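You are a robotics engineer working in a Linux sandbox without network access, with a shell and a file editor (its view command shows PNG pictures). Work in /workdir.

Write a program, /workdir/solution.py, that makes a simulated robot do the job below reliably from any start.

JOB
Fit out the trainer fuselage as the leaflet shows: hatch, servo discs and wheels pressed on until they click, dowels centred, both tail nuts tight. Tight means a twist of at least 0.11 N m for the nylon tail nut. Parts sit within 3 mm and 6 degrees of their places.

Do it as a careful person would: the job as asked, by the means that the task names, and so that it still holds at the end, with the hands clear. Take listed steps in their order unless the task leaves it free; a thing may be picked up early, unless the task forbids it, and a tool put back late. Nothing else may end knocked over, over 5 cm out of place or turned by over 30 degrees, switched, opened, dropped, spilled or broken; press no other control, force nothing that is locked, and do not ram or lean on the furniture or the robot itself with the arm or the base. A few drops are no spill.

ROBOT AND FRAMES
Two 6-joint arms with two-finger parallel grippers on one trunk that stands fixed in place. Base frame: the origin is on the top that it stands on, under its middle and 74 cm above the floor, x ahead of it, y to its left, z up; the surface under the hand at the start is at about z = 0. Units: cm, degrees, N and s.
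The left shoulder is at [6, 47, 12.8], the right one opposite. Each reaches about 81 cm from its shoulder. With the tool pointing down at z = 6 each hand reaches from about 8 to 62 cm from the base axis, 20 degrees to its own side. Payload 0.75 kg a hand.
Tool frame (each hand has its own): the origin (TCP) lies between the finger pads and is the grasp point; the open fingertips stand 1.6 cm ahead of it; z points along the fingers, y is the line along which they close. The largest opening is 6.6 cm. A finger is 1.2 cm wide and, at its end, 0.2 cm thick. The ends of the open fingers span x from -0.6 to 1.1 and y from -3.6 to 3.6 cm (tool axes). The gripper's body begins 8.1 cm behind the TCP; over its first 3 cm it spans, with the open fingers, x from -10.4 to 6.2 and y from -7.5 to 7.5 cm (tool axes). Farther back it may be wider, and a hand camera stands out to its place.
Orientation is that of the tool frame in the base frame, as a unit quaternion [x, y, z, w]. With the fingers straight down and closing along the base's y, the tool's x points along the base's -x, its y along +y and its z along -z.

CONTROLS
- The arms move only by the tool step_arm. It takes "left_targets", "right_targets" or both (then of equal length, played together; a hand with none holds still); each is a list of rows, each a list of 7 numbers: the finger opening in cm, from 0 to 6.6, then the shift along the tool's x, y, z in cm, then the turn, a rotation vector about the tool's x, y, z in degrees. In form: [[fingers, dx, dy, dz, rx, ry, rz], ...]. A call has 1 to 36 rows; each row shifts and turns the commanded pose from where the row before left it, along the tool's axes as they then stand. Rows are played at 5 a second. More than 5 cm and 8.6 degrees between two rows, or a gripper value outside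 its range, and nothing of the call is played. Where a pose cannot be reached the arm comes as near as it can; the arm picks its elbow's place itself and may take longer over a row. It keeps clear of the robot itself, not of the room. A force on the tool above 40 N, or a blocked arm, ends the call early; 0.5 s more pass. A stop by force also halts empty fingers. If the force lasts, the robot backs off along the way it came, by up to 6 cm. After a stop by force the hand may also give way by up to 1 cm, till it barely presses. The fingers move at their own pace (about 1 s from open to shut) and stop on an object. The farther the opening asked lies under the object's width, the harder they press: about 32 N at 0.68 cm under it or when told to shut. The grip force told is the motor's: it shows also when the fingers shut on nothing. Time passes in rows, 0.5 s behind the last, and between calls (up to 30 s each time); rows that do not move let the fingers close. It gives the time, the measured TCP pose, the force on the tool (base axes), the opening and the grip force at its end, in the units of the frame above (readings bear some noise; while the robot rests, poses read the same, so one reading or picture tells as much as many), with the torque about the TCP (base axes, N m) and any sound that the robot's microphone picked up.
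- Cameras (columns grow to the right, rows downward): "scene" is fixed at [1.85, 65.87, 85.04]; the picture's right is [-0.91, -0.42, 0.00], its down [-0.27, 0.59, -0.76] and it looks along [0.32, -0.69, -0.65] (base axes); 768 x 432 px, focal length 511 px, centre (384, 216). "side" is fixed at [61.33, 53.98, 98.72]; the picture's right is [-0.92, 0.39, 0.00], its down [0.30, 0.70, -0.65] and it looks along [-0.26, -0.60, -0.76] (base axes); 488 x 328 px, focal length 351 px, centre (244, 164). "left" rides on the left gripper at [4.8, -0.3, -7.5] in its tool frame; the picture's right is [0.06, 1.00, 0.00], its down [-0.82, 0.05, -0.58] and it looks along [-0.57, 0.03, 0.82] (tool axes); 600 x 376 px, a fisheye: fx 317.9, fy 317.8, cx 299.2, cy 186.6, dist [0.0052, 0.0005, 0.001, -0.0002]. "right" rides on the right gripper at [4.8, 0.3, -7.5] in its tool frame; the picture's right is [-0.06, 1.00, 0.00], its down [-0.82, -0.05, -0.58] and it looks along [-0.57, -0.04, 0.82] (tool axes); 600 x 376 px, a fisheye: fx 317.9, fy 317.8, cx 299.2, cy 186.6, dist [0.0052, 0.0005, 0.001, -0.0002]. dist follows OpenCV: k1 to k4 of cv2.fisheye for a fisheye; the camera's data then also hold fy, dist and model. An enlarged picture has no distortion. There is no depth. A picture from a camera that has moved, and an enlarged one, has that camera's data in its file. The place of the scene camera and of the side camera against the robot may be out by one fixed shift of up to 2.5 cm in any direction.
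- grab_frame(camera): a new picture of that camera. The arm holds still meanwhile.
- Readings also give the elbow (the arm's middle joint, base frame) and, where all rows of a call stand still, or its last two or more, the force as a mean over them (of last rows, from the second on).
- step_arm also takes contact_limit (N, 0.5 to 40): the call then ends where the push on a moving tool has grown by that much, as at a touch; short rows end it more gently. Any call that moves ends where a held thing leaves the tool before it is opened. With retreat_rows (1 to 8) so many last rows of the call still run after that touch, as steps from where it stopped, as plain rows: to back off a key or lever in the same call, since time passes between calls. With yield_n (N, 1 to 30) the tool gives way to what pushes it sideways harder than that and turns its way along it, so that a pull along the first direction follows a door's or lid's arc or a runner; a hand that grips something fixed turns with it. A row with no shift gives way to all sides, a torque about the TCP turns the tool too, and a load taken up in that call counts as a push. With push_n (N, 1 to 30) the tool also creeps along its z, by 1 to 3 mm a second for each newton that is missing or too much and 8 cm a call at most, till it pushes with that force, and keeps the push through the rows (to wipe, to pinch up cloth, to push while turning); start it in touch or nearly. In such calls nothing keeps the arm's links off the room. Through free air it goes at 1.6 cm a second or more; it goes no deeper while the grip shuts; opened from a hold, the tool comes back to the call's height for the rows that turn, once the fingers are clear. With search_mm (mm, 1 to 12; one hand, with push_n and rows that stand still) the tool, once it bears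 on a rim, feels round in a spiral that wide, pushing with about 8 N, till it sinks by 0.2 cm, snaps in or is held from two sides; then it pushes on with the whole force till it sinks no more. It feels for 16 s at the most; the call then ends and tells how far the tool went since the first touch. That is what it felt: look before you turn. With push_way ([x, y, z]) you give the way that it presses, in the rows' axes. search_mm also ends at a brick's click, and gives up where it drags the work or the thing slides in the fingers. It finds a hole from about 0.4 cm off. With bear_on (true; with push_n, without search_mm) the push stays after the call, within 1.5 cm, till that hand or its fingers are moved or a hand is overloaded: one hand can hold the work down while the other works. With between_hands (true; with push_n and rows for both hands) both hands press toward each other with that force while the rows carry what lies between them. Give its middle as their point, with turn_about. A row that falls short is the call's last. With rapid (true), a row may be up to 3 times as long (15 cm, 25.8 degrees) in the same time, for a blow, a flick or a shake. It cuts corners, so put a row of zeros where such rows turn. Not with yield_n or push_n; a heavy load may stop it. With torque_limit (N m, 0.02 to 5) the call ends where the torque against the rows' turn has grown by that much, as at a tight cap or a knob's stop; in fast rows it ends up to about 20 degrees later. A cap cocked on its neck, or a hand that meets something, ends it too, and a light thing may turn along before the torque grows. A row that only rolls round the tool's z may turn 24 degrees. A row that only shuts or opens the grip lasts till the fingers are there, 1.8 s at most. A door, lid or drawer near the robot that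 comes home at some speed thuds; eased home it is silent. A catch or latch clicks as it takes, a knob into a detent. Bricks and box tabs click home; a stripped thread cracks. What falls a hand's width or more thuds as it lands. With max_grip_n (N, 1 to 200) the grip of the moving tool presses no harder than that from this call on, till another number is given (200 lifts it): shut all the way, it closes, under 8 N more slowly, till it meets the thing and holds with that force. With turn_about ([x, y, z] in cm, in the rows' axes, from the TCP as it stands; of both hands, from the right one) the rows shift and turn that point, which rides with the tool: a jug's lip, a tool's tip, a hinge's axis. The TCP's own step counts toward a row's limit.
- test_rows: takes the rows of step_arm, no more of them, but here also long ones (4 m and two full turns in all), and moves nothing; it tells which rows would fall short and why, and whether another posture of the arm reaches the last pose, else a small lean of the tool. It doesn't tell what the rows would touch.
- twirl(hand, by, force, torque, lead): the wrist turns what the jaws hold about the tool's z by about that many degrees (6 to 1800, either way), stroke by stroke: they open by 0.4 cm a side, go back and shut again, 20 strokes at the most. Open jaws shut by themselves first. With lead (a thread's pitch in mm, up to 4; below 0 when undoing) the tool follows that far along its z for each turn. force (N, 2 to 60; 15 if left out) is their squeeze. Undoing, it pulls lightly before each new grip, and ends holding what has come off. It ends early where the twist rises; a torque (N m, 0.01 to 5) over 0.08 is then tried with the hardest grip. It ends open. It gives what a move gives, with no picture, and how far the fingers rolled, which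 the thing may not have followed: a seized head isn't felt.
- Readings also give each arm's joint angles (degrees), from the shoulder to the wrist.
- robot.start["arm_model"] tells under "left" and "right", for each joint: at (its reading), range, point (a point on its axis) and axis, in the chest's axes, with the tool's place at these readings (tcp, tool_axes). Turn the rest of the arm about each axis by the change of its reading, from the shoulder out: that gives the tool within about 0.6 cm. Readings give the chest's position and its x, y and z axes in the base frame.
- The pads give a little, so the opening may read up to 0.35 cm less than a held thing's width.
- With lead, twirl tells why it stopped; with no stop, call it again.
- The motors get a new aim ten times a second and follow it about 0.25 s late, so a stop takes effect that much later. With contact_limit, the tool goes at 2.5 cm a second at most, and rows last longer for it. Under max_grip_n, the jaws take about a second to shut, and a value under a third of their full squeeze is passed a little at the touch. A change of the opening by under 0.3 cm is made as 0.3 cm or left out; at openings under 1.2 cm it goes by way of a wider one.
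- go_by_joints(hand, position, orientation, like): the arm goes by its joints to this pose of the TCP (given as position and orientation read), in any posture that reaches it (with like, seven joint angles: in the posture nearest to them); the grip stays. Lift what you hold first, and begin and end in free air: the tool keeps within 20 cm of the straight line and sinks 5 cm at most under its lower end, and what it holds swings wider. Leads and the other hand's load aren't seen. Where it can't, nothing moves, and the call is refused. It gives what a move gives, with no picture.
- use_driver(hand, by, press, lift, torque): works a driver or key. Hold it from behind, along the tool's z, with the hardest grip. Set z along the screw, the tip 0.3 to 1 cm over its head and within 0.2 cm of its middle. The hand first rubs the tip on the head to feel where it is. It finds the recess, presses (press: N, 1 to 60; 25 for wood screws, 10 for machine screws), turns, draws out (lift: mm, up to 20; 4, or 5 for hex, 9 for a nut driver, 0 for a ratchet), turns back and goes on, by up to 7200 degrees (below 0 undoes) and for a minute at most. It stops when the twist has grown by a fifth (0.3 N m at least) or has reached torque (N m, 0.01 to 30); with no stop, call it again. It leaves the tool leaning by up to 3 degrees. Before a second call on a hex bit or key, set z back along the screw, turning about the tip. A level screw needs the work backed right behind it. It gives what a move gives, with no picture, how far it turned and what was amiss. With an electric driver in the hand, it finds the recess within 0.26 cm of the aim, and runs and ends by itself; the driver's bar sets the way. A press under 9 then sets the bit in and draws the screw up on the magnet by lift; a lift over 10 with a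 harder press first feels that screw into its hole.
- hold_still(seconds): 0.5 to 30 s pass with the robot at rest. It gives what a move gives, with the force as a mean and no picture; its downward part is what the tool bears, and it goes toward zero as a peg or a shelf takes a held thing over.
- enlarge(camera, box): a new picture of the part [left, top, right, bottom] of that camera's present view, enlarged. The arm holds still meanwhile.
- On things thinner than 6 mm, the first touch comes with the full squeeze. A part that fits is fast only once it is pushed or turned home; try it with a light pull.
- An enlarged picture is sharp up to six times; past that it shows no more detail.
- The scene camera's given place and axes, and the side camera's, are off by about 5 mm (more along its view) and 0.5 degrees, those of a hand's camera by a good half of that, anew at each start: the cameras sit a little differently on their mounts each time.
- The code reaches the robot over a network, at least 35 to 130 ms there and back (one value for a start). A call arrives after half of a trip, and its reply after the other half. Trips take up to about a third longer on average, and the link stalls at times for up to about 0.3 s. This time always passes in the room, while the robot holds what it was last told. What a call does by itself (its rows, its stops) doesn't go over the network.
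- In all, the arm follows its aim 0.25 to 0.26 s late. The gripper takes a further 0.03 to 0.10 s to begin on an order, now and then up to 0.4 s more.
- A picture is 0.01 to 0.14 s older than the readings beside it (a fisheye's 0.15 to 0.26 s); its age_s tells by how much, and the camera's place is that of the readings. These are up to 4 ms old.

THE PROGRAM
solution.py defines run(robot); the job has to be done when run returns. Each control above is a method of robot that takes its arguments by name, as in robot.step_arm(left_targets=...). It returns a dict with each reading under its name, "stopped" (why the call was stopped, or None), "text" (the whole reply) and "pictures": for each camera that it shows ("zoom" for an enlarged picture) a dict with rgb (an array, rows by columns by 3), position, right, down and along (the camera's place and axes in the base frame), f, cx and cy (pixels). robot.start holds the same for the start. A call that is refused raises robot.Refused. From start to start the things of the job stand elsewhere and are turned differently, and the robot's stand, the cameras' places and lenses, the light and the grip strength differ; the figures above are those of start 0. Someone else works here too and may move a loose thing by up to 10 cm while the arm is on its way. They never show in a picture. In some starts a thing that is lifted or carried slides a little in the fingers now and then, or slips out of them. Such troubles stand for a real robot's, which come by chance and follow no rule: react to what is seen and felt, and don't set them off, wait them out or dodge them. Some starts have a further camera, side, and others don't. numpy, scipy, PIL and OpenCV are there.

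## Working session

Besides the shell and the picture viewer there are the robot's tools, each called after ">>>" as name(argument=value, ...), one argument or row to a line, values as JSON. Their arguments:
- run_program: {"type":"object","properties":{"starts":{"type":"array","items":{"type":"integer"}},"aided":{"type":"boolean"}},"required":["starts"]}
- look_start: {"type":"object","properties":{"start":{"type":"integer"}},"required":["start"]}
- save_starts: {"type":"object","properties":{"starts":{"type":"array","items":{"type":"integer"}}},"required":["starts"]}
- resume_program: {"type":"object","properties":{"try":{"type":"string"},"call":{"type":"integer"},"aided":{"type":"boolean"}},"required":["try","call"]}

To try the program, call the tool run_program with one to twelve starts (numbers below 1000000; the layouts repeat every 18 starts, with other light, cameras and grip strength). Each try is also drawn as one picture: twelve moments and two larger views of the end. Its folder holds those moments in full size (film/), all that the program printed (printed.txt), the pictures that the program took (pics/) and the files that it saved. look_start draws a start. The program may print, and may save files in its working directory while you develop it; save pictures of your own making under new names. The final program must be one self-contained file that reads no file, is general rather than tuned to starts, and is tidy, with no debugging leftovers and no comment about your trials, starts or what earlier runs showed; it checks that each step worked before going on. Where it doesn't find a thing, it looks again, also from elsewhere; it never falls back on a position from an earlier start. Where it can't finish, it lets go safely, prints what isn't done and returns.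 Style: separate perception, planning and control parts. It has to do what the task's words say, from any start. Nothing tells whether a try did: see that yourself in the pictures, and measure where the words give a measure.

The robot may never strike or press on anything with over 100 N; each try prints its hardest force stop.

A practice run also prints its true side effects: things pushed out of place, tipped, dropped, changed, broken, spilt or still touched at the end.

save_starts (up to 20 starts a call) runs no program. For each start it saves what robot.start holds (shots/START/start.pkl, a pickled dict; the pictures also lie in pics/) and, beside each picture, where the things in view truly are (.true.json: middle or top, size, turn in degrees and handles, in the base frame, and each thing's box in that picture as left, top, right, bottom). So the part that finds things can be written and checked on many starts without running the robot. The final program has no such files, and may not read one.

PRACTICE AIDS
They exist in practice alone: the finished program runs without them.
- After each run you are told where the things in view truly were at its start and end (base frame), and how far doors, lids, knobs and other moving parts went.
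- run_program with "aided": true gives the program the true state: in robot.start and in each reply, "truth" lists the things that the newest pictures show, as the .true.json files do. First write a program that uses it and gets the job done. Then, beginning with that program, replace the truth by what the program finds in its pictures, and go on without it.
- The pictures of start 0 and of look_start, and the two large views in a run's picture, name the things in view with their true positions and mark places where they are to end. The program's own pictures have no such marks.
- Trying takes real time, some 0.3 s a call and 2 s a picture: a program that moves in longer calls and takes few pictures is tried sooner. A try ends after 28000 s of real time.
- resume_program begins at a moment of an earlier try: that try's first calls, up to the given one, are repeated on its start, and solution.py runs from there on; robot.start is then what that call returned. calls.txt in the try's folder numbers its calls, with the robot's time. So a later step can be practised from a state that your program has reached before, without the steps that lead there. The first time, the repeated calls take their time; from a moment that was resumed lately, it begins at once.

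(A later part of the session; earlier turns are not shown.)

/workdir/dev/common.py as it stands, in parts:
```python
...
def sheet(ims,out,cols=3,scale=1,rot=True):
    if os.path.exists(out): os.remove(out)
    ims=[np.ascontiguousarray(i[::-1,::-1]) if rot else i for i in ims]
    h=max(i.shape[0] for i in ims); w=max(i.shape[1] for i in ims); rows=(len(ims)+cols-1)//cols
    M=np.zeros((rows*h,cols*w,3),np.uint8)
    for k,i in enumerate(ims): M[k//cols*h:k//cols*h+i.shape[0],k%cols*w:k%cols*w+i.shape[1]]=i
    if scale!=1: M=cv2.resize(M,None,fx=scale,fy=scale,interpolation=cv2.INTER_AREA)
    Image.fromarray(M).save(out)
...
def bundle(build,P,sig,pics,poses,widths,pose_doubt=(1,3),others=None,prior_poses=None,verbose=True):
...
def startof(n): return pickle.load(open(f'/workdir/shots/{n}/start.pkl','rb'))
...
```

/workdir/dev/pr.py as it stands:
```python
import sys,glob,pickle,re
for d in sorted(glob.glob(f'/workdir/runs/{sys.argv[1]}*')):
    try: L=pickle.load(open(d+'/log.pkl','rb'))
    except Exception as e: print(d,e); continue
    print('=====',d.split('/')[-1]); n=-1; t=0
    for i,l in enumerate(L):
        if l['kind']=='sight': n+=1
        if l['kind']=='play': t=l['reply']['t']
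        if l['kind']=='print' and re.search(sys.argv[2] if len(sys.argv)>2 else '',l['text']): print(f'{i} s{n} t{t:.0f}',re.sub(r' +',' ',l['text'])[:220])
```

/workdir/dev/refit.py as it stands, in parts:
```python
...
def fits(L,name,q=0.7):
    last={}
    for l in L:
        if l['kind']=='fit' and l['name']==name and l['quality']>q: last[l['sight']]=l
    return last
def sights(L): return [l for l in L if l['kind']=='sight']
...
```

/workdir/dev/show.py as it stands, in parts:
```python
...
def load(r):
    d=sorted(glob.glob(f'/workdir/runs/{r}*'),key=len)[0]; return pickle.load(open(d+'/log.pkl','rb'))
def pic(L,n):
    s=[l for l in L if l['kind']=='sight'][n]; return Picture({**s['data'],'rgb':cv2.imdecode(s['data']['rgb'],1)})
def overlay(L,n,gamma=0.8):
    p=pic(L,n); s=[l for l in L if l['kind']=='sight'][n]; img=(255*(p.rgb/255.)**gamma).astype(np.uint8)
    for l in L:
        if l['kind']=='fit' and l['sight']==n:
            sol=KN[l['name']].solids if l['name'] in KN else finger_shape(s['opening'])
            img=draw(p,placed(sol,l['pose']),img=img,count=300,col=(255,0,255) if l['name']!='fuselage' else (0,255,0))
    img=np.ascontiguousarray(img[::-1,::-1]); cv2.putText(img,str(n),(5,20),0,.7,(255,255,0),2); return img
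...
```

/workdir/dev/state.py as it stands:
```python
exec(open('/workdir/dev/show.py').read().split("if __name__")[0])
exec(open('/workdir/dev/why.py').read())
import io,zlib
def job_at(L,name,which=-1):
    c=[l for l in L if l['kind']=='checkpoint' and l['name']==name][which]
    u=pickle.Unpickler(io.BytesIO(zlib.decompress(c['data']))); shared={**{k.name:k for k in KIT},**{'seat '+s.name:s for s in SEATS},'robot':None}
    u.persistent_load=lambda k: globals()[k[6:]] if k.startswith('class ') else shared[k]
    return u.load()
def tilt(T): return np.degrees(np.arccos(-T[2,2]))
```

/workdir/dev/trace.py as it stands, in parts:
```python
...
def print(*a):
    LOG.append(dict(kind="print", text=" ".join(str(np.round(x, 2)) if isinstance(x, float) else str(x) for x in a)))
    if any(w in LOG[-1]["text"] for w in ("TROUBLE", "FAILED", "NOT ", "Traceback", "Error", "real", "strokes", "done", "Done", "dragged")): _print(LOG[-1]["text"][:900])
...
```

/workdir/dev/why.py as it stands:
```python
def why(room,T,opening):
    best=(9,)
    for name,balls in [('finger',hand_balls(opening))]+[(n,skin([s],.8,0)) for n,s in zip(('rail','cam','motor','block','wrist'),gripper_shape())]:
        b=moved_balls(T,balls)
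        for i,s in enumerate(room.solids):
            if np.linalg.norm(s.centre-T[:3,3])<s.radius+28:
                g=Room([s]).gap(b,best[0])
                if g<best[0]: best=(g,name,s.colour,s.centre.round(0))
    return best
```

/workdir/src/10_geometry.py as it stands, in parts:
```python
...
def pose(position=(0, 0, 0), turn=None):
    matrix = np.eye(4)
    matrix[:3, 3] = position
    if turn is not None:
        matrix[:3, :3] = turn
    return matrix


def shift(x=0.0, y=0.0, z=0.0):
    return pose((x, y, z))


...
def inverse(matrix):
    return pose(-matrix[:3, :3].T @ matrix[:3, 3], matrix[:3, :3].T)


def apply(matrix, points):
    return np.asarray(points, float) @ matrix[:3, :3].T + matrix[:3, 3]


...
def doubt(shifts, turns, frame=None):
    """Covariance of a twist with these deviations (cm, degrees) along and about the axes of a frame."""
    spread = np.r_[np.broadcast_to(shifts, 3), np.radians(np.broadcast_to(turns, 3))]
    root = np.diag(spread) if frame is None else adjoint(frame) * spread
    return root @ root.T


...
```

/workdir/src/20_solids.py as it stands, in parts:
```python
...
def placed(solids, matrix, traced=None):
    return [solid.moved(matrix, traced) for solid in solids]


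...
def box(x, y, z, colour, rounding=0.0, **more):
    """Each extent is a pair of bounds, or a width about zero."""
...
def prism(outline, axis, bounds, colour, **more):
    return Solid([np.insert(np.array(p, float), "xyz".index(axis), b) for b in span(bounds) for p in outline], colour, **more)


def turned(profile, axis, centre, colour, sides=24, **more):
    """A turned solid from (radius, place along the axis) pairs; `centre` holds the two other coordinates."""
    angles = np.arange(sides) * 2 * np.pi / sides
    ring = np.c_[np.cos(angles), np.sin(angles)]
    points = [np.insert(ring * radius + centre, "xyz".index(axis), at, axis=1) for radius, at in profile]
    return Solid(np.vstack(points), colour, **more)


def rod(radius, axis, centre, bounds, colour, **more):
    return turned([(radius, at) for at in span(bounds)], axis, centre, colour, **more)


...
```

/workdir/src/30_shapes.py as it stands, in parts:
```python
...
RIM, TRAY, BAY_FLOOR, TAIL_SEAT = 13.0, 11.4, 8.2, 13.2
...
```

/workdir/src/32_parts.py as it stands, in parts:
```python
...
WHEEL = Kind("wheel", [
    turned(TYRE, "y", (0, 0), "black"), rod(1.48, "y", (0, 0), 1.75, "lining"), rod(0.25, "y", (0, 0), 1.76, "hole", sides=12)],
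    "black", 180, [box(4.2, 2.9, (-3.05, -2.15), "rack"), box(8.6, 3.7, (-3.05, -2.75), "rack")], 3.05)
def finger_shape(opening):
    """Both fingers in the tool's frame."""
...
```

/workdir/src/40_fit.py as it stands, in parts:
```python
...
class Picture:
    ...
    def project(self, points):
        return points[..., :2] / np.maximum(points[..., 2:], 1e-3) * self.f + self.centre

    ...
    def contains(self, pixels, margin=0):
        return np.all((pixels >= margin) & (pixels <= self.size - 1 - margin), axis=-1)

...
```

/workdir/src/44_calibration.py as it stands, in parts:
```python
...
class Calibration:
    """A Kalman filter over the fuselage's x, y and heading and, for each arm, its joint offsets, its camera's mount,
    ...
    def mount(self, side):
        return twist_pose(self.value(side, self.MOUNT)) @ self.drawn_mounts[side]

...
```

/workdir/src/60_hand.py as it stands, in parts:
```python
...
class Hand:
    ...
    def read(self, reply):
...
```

```bash
cd /workdir; python dev/pr.py 026 'wheel.*(seen|try|grip|short|shove)|press|wiggled' | grep -v disc | grep -A40 -E "start(11|15|10|5)$" | grep -E "=====|wheel|shove" | cut -c1-150 | head -70
```

```text
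===== 026_start10
485 s64 t428 wheel grip miss [-0.04 0.16 -0.07] width -0.32 tilt 2.01 left 33.2
503 s67 t439 right wheel try 0 miss [ 0.06 -0.12 0.02]
531 s70 t448 right wheel try 1 miss [ 0.05 -0.19 0.22]
578 s75 t506 wheel grip miss [ 0.01 -0.13 -0.01] width -0.32 tilt 1.73 left 32.7
596 s78 t518 right wheel try 0 miss [ 0.07 -0.11 -0.01]
===== 026_start11
514 s66 t458 wheel grip miss [ 0.12 -0.02 -0.1 ] width -0.35 tilt 0.38 left 30.0
548 s71 t470 right wheel try 0 miss [-0.02 -0.07 0.03]
558 s72 t487 right wheel short 1.09 
577 s73 t504 right wheel seen 0.83 short 0.11 aside 0.27 angle 0.59
589 s74 t523 wheel grip miss [ 0.06 0.01 -0.05] width -0.35 tilt 1.56 left 30.4
616 s78 t531 left wheel try 0 miss [-0.07 -0.09 0. ]
626 s79 t545 left wheel short 0.11 
637 s80 t555 left wheel seen 0.92 short -0.05 aside 0.35 angle 1.14
===== 026_start12
===== 026_start14
51 s11 t108 wheel grip miss [ 0.1 -0.04 -0.12] width -0.38 tilt 3.04 left 32.5
86 s16 t118 right wheel try 0 miss [ 0.04 -0.17 0.08]
100 s17 t133 right wheel try 1 miss [-0.03 -0.09 -0.04]
107 s18 t141 right wheel short 1.28 
126 s19 t160 right wheel seen 0.88 short 0.11 aside 0.33 angle 3.57
138 s20 t177 wheel grip miss [-0.1 -0.14 0.13] width -0.28 tilt 13.27 left 32.6
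143 s21 t179 right wheel short -0.09 
===== 026_start15
51 s11 t104 wheel grip miss [-0.08 0.11 -0.1 ] width -0.36 tilt 2.21 left 32.0
85 s16 t116 right wheel try 0 miss [ 0.08 -0.08 0.03]
130 s21 t166 wheel grip miss [ 0.05 0.01 -0.06] width -0.32 tilt 18.43 left 32.0
180 s28 t221 wheel grip miss [ 0.15 -0.06 -0.1 ] width -0.32 tilt 18.48 left 31.8
===== 026_start17
===== 026_start4
50 s11 t100 wheel grip miss [ 0.09 -0.09 0.06] width -0.3 tilt 29.13 right 27.4
105 s19 t150 right wheel FAILED no grip reaches both the part and its place
117 s20 t167 wheel grip miss [ 0.01 -0.04 -0.06] width -0.35 tilt 22.1 left 27.6
134 s23 t177 left wheel try 0 miss [ 0.01 -0.1 -0.11]
151 s25 t195 left wheel short 0.29 
162 s26 t205 left wheel seen 0.94 short 0.17 aside 0.33 angle 0.86
===== 026_start5
489 s65 t426 wheel grip miss [ 0. 0.04 -0.05] width -0.32 tilt 1.93 left 32.7
523 s70 t436 right wheel try 0 miss [ 0.16 -0.13 -0.04]
574 s75 t495 wheel grip miss [-0.08 0.05 -0.07] width -0.35 tilt 1.83 left 32.6
===== 026_start6
===== 026_start7
===== 026_start8
```

```bash
cd /workdir; python - <<'E'
exec(open('dev/state.py').read())
L=load('026_start11'); L2=load('026_start14')
sheet([overlay(L,n,.6) for n in (66,71,73,78,80)]+[overlay(L2,19,.6)],'/workdir/v/a.png',3,1,rot=False)
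E
```

```text
(no output)
```

View /workdir/v/a.png

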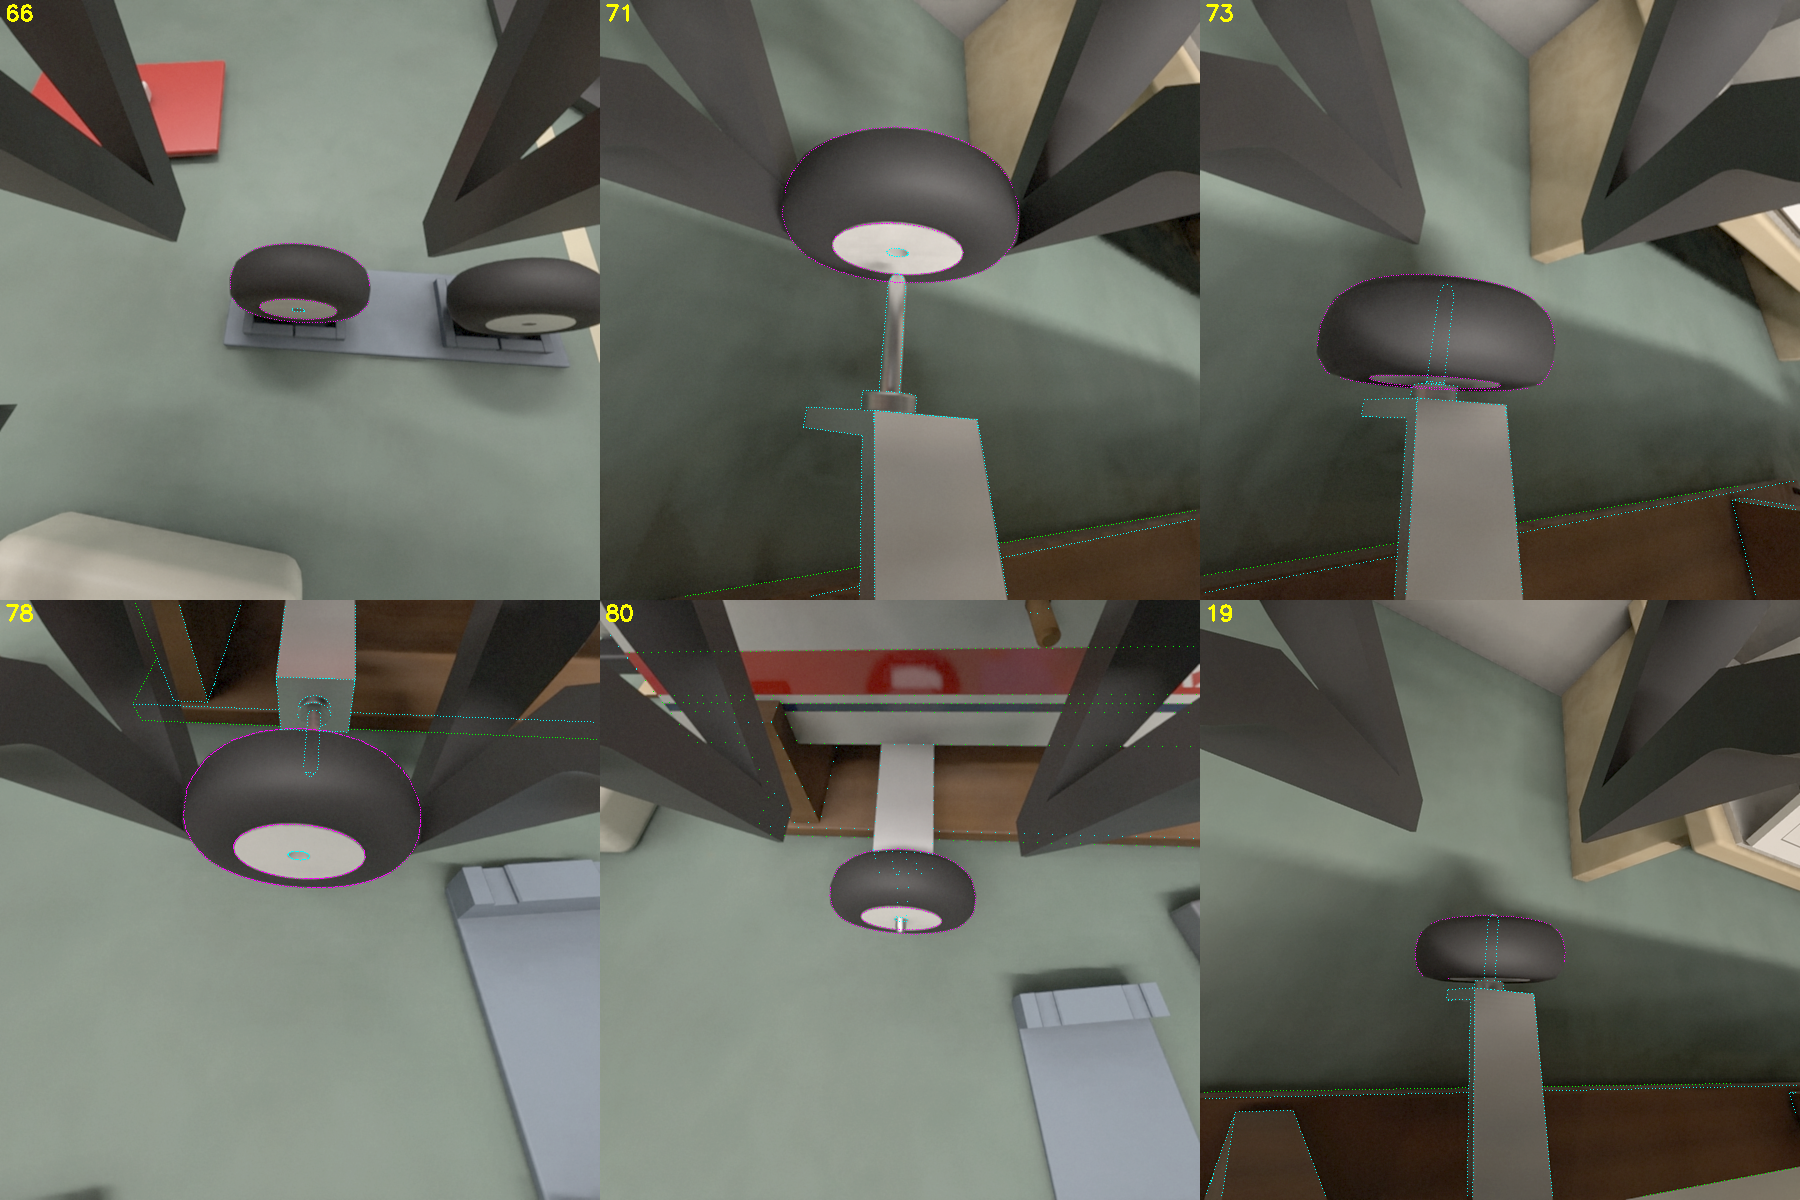

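```bash
cd /workdir; cat > dev/gear.py <<'E'
exec(open('/workdir/dev/refit.py').read().split("if __name__")[0])
def gear(P):
    S=[box((P.b0,P.b1),P.bw,(0,P.bh),'brown')]
    x=P.px; S.append(box((x-P.pl,x+P.pl),8.0,(P.bh,6),'brown')); S+=[box((x-P.pl,x+P.pl),(s*4.02,s*P.py),(P.bh,P.ph),'brown') for s in(1,-1)]
    S+=[box((-12,-.5),7.2,(6,8.2),'ply'),box((-.5,0),7.2,(6,RIM),'ply'),box((-12.5,-12),7.2,(6,RIM),'ply'),box((-38.5,-12.5),7.2,(6,9.9),'foam',traced=False)]
    for s in (1,-1):
        o=np.array([0,s,0]); leg=(P.ax-P.lw,P.ax+P.lw)
        S+=[box((-39,0),(s*3.6,s*4.01),(6,RIM),'ply',faces=[(o,'white'),(-o,'lining')]),box((-39,0),(s*4.0,s*4.015),(8.72,10.62),'red'),box((-39,0),(s*4.0,s*4.015),(7.88,8.32),'navy'),
            prism([(s*3.5,P.z0),(s*P.ly,P.z1),(s*P.ly,P.z1-P.th),(s*3.5,P.z0-P.th)],'x',leg,'steel'),box(leg,(s*P.li,s*P.ly),(P.lz,P.z1),'steel'),
            rod(P.cr,'y',(P.ax,P.az),(s*P.ly,s*P.cy),'steel',sides=16),turned([(P.ar,s*P.cy),(P.ar,s*(P.ae-P.ch)),(P.tr,s*P.ae)],'y',(P.ax,P.az),'steel',sides=12)]
    return S
def wheel(P):
    T=[(P.R-P.rr+P.rr*np.cos(a),P.hw*np.sin(a)) for a in np.radians(np.arange(-90,91,22.5))]
    return [turned(T,'y',(0,0),'black',sides=48),rod(P.hr,'y',(0,0),2*P.hw+.01,'lining',sides=48),rod(P.br,'y',(0,0),2*P.hw+.02,'hole',sides=12)]
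P0=dict(b0=-45.5,b1=-1.5,bw=11,bh=1,px=-4,pl=.75,py=5.2,ph=8.5,ax=-9.5,lw=1.1,z0=6.1,z1=5.13,th=.3,ly=8.5,li=8.2,lz=3.0,cr=.5,az=4.0,cy=8.8,ar=.19,ae=11,ch=.2,tr=.1)
if __name__=='__main__':
    pics=[];poses=[];oth=[];pri=[];tags=[]
    for r in ['026_start11','026_start14','026_start4','026_start5','026_start10','026_start15','025_start11','025_start15','025_start8','024_start5','024_start7']:
        L=load(r); F=fits(L,'fuselage',.5); W=fits(L,'wheel',.6); S=sights(L); k=0; last=None
        for n in F:
            T=F[n]['pose']; pts=apply(T,[[-9.5,8.5,5],[-9.5,-8.5,5]]); p=pic(L,n)
            if not (p.contains(p.project(pts),30)&(pts[:,2]>0)&(pts[:,2]<45)).any(): continue
            if last is not None and np.linalg.norm(inverse(T)[:3,3]-last)<1.5: continue
            if n not in W and np.linalg.norm(pts,axis=1).min()<25: continue
            last=inverse(T)[:3,3]
            cal=Calibration(startof(int(r.split('start')[1]))); cal.state=S[n]['state']
            h=placed(finger_shape(S[n]['opening']),inverse(cal.mount(S[n]['side'])))+(placed(WHEEL.solids,W[n]['pose']) if n in W else [])
            pics.append(p); poses.append(T); oth.append(h); pri.append((T,doubt(.25,.4))); tags.append((r,n,n in W))
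    print(len(pics),sum(t[2] for t in tags))
    P,poses=bundle(gear,P0,{'*':.1,'b0':0,'az':0.01},pics,poses,(4,2,1.5,1,1),others=oth,prior_poses=pri)
    pickle.dump((dict(P),tags,poses),open('/tmp/gear.pkl','wb'))
    print(np.array([apply(inverse(T)@q[0],[-9.5,9*np.sign(inverse(T)[1,3]),4])-[-9.5,9*np.sign(inverse(T)[1,3]),4] for T,q,t in zip(poses,pri,tags) if t[2]]).T)
E
time python dev/gear.py
```

```text
Traceback (most recent call last):
  File "/workdir/dev/gear.py", line 1, in <module>
    exec(open('/workdir/dev/refit.py').read().split("if __name__")[0])
    ~~~~^^^^^^^^^^^^^^^^^^^^^^^^^^^^^^^^^^^^^^^^^^^^^^^^^^^^^^^^^^^^^^
  File "<string>", line 1
    exec(open('/workdir/dev/show.py').read().split("
                                                   ^
SyntaxError: unterminated string literal (detected at line 1)

real	0m0.067s
user	0m0.062s
sys	0m0.004s
```

```bash
cd /workdir; sed -i '1s/.*/exec(open("\/workdir\/dev\/refit.py").read().split("\\nif __name__")[0])/' dev/gear.py; time python dev/gear.py
```

```text
211 51
quality [0.66 0.7  0.67 0.63 0.85 0.8  0.62 0.66 0.71 0.61 0.64 0.82 0.82 0.94 0.72 0.74 0.63 0.64 0.87 0.89 0.64 0.69 0.78 0.55 0.43 0.56 0.55 0.74 0.77 0.65 0.87 0.65 0.89 0.89 0.87 0.89 0.65 0.66 0.75 0.72 0.67 0.66 0.84
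 0.85 0.71 0.7  0.74 0.81 0.71 0.73 0.67 0.68 0.85 0.89 0.6  0.53 0.69 0.8  0.64 0.89 0.74 0.76 0.7  0.72 0.89 0.88 0.6  0.72 0.57 0.78 0.62 0.75 0.74 0.83 0.68 0.69 0.9  0.9  0.69 0.75 0.81 0.71 0.92 0.72 0.9  0.87
 0.92 0.9  0.71 0.73 0.93 0.92 0.9  0.71 0.73 0.66 0.7  0.66 0.63 0.85 0.8  0.61 0.75 0.78 0.66 0.72 0.73 0.77 0.79 0.55 0.52 0.6  0.77 0.79 0.53 0.57 0.59 0.57 0.57 0.56 0.57 0.43 0.74 0.83 0.68 0.7  0.9  0.9  0.6
 0.63 0.82 0.74 0.89 0.91 0.61 0.58 0.88 0.89 0.91 0.58 0.61 0.81 0.71 0.61 0.6  0.55 0.72 0.74 0.62 0.63 0.85 0.9  0.69 0.69 0.81 0.86 0.78 0.57 0.87 0.42 0.56 0.45 0.59 0.44 0.49 0.63 0.45 0.55 0.45 0.71 0.73 0.67
 0.67 0.85 0.89 0.65 0.86 0.85 0.67 0.89 0.68 0.64 0.67 0.85 0.68 0.65 0.73 0.68 0.72 0.8  0.89 0.85 0.65 0.68 0.75 0.76 0.61 0.63 0.78 0.9  0.82 0.73 0.63 0.79 0.62 0.81 0.63 0.77 0.62 0.9  0.62]
b1=-1.509, bw=10.932, bh=0.809, px=-4.009, pl=0.753, py=5.179, ph=8.466, ax=-9.503, lw=1.105, z0=6.079, z1=5.114, th=0.309, ly=8.488, li=8.182, lz=2.994, cr=0.470, az=4.012, cy=8.784, ar=0.185, ae=10.986, ch=0.144, tr=0.110
[[ 0.04 -0.   -0.01 -0.01  0.02  0.    0.    0.03  0.04  0.01  0.01  0.03 -0.02  0.    0.   -0.02  0.04 -0.   -0.   -0.    0.01  0.01  0.01  0.   -0.24  0.04  0.03  0.02 -0.01 -0.18 -0.   -0.21  0.01  0.01 -0.19  0.04
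   0.01 -0.01  0.03 -0.01  0.04 -0.03  0.04 -0.    0.04 -0.    0.01 -0.04  0.    0.    0.  ]
 [ 0.02 -0.05 -0.01 -0.01  0.02  0.01 -0.01  0.02  0.02  0.02  0.01  0.04  0.04 -0.01 -0.02 -0.02  0.02 -0.02  0.01  0.04  0.01  0.05  0.01  0.01 -0.14  0.02  0.02  0.02 -0.02 -0.11 -0.02 -0.14  0.01  0.01 -0.1   0.02
   0.02  0.14  0.02 -0.04  0.02 -0.02  0.02  0.01  0.02 -0.03 -0.03 -0.02  0.01 -0.04  0.01]
 [ 0.01 -0.04 -0.01 -0.01  0.03 -0.03  0.01  0.02  0.01 -0.02 -0.01  0.05  0.04  0.01  0.   -0.03  0.02 -0.02 -0.    0.06  0.01  0.08  0.    0.   -0.52  0.02  0.01  0.01 -0.03 -0.43 -0.03 -0.46  0.01  0.   -0.41  0.04
   0.03  0.06  0.02 -0.03  0.03 -0.1   0.02  0.01  0.03 -0.03 -0.06 -0.11  0.02  0.    0.01]]
real	0m48.048s
user	0m50.990s
sys	0m3.463s
```

```bash
cd /workdir; cat > /tmp/g2.py <<'E'
exec(open("/workdir/dev/gear.py").read().split("\nif __name__")[0])
G=pickle.load(open('/tmp/gear.pkl','rb'))[0]
W0=dict(R=2.75,rr=.6,hw=.87,hr=1.48,br=.25,wz=4.0,wy=9.67)
for r in ['026_start11','026_start14','026_start4','025_start11','025_start15','025_start8','024_start5','024_start7','020_start14']:
    L=load(r); F=fits(L,'fuselage',.45); W=fits(L,'wheel',.6); S=sights(L)
    for n in W:
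        if 'inspect' not in W[n]['by'] or n not in F: continue
        w=inverse(F[n]['pose'])@W[n]['pose']
        if abs(w[0,3]+9.5)>1: continue
        s=np.sign(w[1,3]); T=F[n]['pose']
        cal=Calibration(startof(int(r.split('start')[1]))); cal.state=S[n]['state']
        h=placed(finger_shape(S[n]['opening']),inverse(cal.mount(S[n]['side'])))
        b=lambda P: gear(NS(G))+placed(wheel(P),shift(-9.5,s*P.wy,P.wz))
        print(r,n,w[:3,3],'dist %.1f'%np.linalg.norm(W[n]['pose'][:3,3]))
        bundle(b,{**W0,'wy':abs(w[1,3])},{'*':.1,'wz':.01,'wy':.3},[pic(L,n)],[T],(4,2,1.5,1,1),others=[h],prior_poses=[(T,doubt(.25,.4))])
E
python /tmp/g2.py
```

```text
026_start11 73 [-9.66 -9.76  3.79] dist 9.7
quality [0.68]
R=2.695, rr=0.626(±0.02), hw=0.856, hr=1.420, br=0.289(±0.09), wz=3.997, wy=9.712
026_start11 80 [-9.47  9.61  3.64] dist 14.4
quality [0.93]
R=2.685, rr=0.567(±0.04), hw=0.840, hr=1.481, br=0.269(±0.07), wz=4.000, wy=9.730
026_start14 19 [-9.64 -9.77  3.7 ] dist 14.9
quality [0.65]
R=2.710, rr=0.585(±0.06), hw=0.835, hr=1.394(±0.05), br=0.250(±0.10), wz=4.002, wy=9.632
026_start14 22 [-9.57 -9.64  3.57] dist 16.8
quality [0.77]
R=2.685(±0.02), rr=0.642(±0.06), hw=0.865, hr=1.426(±0.03), br=0.267(±0.07), wz=3.999, wy=9.729
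026_start14 55 [-9.68 -9.93  3.62] dist 16.6
quality [0.73]
R=2.670, rr=0.561(±0.05), hw=0.929, hr=1.409(±0.04), br=0.241(±0.10), wz=4.000, wy=9.780
026_start14 73 [ -9.58 -11.65   3.75] dist 11.6
quality [0.57]
R=2.693, rr=0.526(±0.05), hw=0.797, hr=1.771(±0.02), br=0.254(±0.06), wz=3.990, wy=11.513
026_start4 26 [-9.59  9.79  3.69] dist 14.5
quality [0.82]
R=2.683, rr=0.592(±0.05), hw=0.846, hr=1.430(±0.03), br=0.241(±0.09), wz=4.001, wy=9.714
```

```bash
cd /workdir; cat > /tmp/g3.py <<'E'
exec(open("/workdir/dev/gear.py").read().split("\nif __name__")[0])
def wheel(P):
    T=[(P.R,0)]+[(r,s*P.hw*y) for r,y in ((P.r1,.3),(P.r2,.55),(P.r3,.75),(P.r4,.9),(P.r5,1)) for s in (1,-1)]
    return [turned(T,'y',(0,0),'black',sides=48),rod(P.hr,'y',(0,0),2*P.hw+.01,'lining',sides=48),rod(P.br,'y',(0,0),2*P.hw+.02,'hole',sides=12)]
W0=dict(R=2.697,r1=2.672,r2=2.6,r3=2.5,r4=2.36,r5=2.1,hw=.85,hr=1.45,br=.25)
pics=[];poses=[];oth=[];tags=[]
for r in ['026_start11','026_start14','026_start4','026_start5','026_start10','026_start15','025_start11','025_start15','025_start8']:
    L=load(r); W=fits(L,'wheel',.8); S=sights(L); last=None
    for n in W:
        T=W[n]['pose']
        if last is not None and np.linalg.norm(T[:3,3]-last)<.5: continue
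        last=T[:3,3]; cal=Calibration(startof(int(r.split('start')[1]))); cal.state=S[n]['state']
        T=pose(T[:3,3]*2.697/2.75,T[:3,:3])
        pics.append(pic(L,n)); poses.append(T); oth.append(placed(finger_shape(S[n]['opening']),inverse(cal.mount(S[n]['side'])))); tags.append((r,n,W[n]['by'].split('/')[-3:],S[n]['camera'],inverse(cal.mount(S[n]['side']))))
P,poses=bundle(wheel,W0,{'*':.03,'R':0.0005},pics,poses,(2,1.5,1,1),others=oth)
for t,T in zip(tags,poses):
    print(t[0],t[1],t[2][-3],'world',(t[3]@T)[:3,3],'tool',(inverse(t[4])@T)[:3,3])
E
python /tmp/g3.py
```

```text
quality [0.85 0.96 0.75 0.92 0.92 0.94 0.95 0.92 0.79 0.86 0.91 0.87 0.91 0.49 0.34 0.42 0.86 0.95 0.85 0.87 0.85 0.88 0.95 0.86 0.86 0.95 0.85 0.96 0.94 0.94 0.89 0.85 0.94 0.9  0.92 0.9  0.91 0.91 0.99 0.95 0.84 0.96 0.85
 0.95 0.85 0.96 0.99 0.86 0.89 0.99 0.83 0.88 0.87 0.94 0.88 0.93 0.92 0.91 0.91 0.92 0.92 0.92 0.83 0.94 0.91 0.85 0.9  0.95 0.92 0.96 0.92 0.96 0.92]
R=2.697, r1=2.652, r2=2.615, r3=2.462, r4=2.336, r5=2.071, hw=0.844, hr=1.424, br=0.250
026_start11 66 take world [12.19 14.74  3.07] tool [0.33 0.09 6.71]
026_start11 67 carry_out world [12.41 14.7   6.48] tool [0.61 0.02 0.35]
026_start11 73 recover world [-9.53 -9.8   3.91] tool [3.05 1.26 2.05]
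026_start11 74 take world [20.85 15.44  3.07] tool [0.84 0.56 7.44]
026_start11 75 carry_out world [20.93 15.56  6.55] tool [ 0.68 -0.03  0.38]
026_start11 80 carry_out world [-9.47  9.75  4.  ] tool [ 0.72 -0.01  6.44]
026_start14 11 take world [14.25 17.68  3.04] tool [0.39 0.07 6.52]
026_start14 12 carry_out world [14.35 17.68  6.58] tool [ 0.62 -0.02  0.27]
026_start14 19 carry_out world [-9.39 -9.75  4.1 ] tool [2.91 0.12 6.99]
026_start14 23 take world [22.71 19.34  3.09] tool [ 0.21 -0.3   6.79]
026_start14 24 carry_out world [22.86 19.43  6.6 ] tool [ 0.62 -0.02  0.48]
026_start14 35 take world [23.12 19.58  3.03] tool [ 0.49 -0.02  7.06]
026_start14 36 carry_out world [23.27 19.64  6.63] tool [ 0.72 -0.02  0.35]
026_start14 71 take world [ -9.49 -11.58   3.91] tool [1.18 0.81 7.66]
026_start14 72 carry_out world [ -9.38 -11.51   4.11] tool [0.54 0.06 0.89]
026_start14 73 recover world [ -9.47 -11.53   3.92] tool [0.7  0.52 3.34]
026_start4 11 take world [16.   25.44  3.12] tool [ 1.1  -0.3   6.61]
026_start4 12 carry_out world [16.1  25.44  6.56] tool [ 0.4  -0.04  0.62]
026_start4 20 take world [24.43 22.17  3.14] tool [ 0.39 -0.02  6.43]
026_start4 21 carry_out world [24.5  22.25  6.67] tool [ 0.63 -0.01  0.41]
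026_start4 26 carry_out world [-9.51  9.89  3.98] tool [ 0.28 -0.02  6.32]
026_start5 65 take world [ 6.39 27.38  3.11] tool [0.54 0.29 6.63]
026_start5 66 carry_out world [ 6.4  27.33  6.73] tool [0.55 0.02 0.43]
026_start5 74 search world [13.45 31.18  4.61] tool [12.92 -0.88 25.9 ]
026_start5 75 take world [ 6.5  27.28  2.98] tool [ 0.5  -0.16  7.14]
026_start5 76 carry_out world [ 6.44 27.24  6.69] tool [0.56 0.04 0.39]
026_start10 64 take world [ 7.31 30.07  3.06] tool [0.61 0.09 6.74]
026_start10 65 carry_out world [ 7.15 30.04  6.67] tool [ 0.72 -0.01  0.4 ]
026_start10 75 take world [ 7.27 30.17  3.04] tool [0.44 0.01 7.  ]
026_start10 76 carry_out world [ 7.36 30.11  6.56] tool [0.65 0.04 0.53]
026_start10 82 search world [15.4  29.38  5.09] tool [12.34  2.9  25.55]
026_start15 11 take world [15.98 21.13  3.09] tool [ 0.48 -0.38  6.58]
026_start15 12 carry_out world [15.99 21.15  6.47] tool [0.83 0.   0.32]
026_start15 21 take world [23.71 24.46  3.08] tool [0.62 0.18 5.86]
026_start15 22 carry_out world [23.82 24.44  6.64] tool [ 0.7  -0.05  0.43]
026_start15 28 take world [23.71 24.54  3.01] tool [ 0.77 -0.18  7.13]
026_start15 29 carry_out world [23.88 24.62  6.55] tool [ 0.56 -0.01  0.38]
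025_start11 201 search world [20.78 15.42  2.58] tool [ 5.92 13.16 28.18]
025_start11 208 search world [20.79 15.48  2.86] tool [11.3   2.41 27.93]
025_start11 209 search world [12.42 14.59  2.57] tool [-1.92  9.96 28.46]
025_start11 211 take world [12.27 14.74  3.05] tool [ 0.25 -0.13  7.3 ]
025_start11 212 carry_out world [12.39 14.72  6.52] tool [0.6  0.01 0.43]
025_start11 219 take world [20.76 15.56  3.06] tool [ 0.37 -0.58  7.12]
025_start11 220 carry_out world [20.69 15.62  6.51] tool [ 0.68 -0.01  0.38]
025_start11 245 take world [20.78 15.52  2.99] tool [ 0.72 -0.36  7.07]
025_start11 246 carry_out world [20.63 15.63  6.53] tool [0.68 0.02 0.3 ]
025_start15 94 search world [15.53 21.06  3.48] tool [-32.92  17.57  33.6 ]
025_start15 96 search world [15.95 21.07  3.1 ] tool [12.47 -4.71 27.27]
025_start15 97 search world [23.74 24.27  3.08] tool [11.81  7.13 27.43]
025_start15 103 search world [15.44 21.03  3.5 ] tool [-32.57  17.42  33.7 ]
025_start15 104 search world [15.95 21.02  3.06] tool [12.41 -4.43 27.58]
025_start15 105 search world [23.72 24.28  3.06] tool [12.03  7.08 27.52]
025_start15 144 take world [15.94 21.11  3.06] tool [0.58 0.06 6.7 ]
025_start15 145 carry_out world [15.92 21.14  6.55] tool [0.87 0.03 0.39]
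025_start15 155 take world [23.69 24.4   3.08] tool [ 0.35 -0.16  7.02]
025_start15 156 carry_out world [23.71 24.41  6.49] tool [ 0.76 -0.03  0.31]
025_start15 175 take world [23.74 24.6   3.02] tool [ 0.48 -0.15  7.13]
025_start15 176 carry_out world [23.83 24.67  6.48] tool [ 0.67 -0.02  0.38]
025_start15 195 take world [23.69 24.63  3.05] tool [ 0.7  -0.07  7.01]
025_start15 196 carry_out world [23.86 24.64  6.49] tool [ 0.67 -0.03  0.42]
025_start15 213 take world [23.77 24.73  3.04] tool [ 0.49 -0.13  7.09]
025_start15 214 carry_out world [23.95 24.71  6.52] tool [ 0.73 -0.05  0.42]
025_start8 126 search world [22.52 15.99  2.99] tool [12.46  3.87 27.51]
025_start8 127 take world [14.37 18.45  3.1 ] tool [0.65 0.24 6.63]
025_start8 128 carry_out world [14.49 18.33  6.69] tool [0.59 0.08 0.33]
025_start8 137 take world [22.63 15.91  3.14] tool [ 0.31 -0.49  7.29]
025_start8 138 carry_out world [22.77 15.78  6.74] tool [0.61 0.01 0.44]
025_start8 163 take world [23.07 15.62  3.11] tool [ 0.45 -0.17  6.94]
025_start8 164 carry_out world [23.32 15.73  6.67] tool [0.54 0.07 0.41]
025_start8 182 take world [23.17 15.6   3.12] tool [ 0.31 -0.14  6.61]
025_start8 183 carry_out world [23.14 15.6   6.65] tool [ 0.49 -0.01  0.35]
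025_start8 202 take world [22.86 15.58  3.09] tool [0.39 0.06 6.65]
025_start8 203 carry_out world [22.89 15.55  6.63] tool [0.57 0.05 0.36]
```

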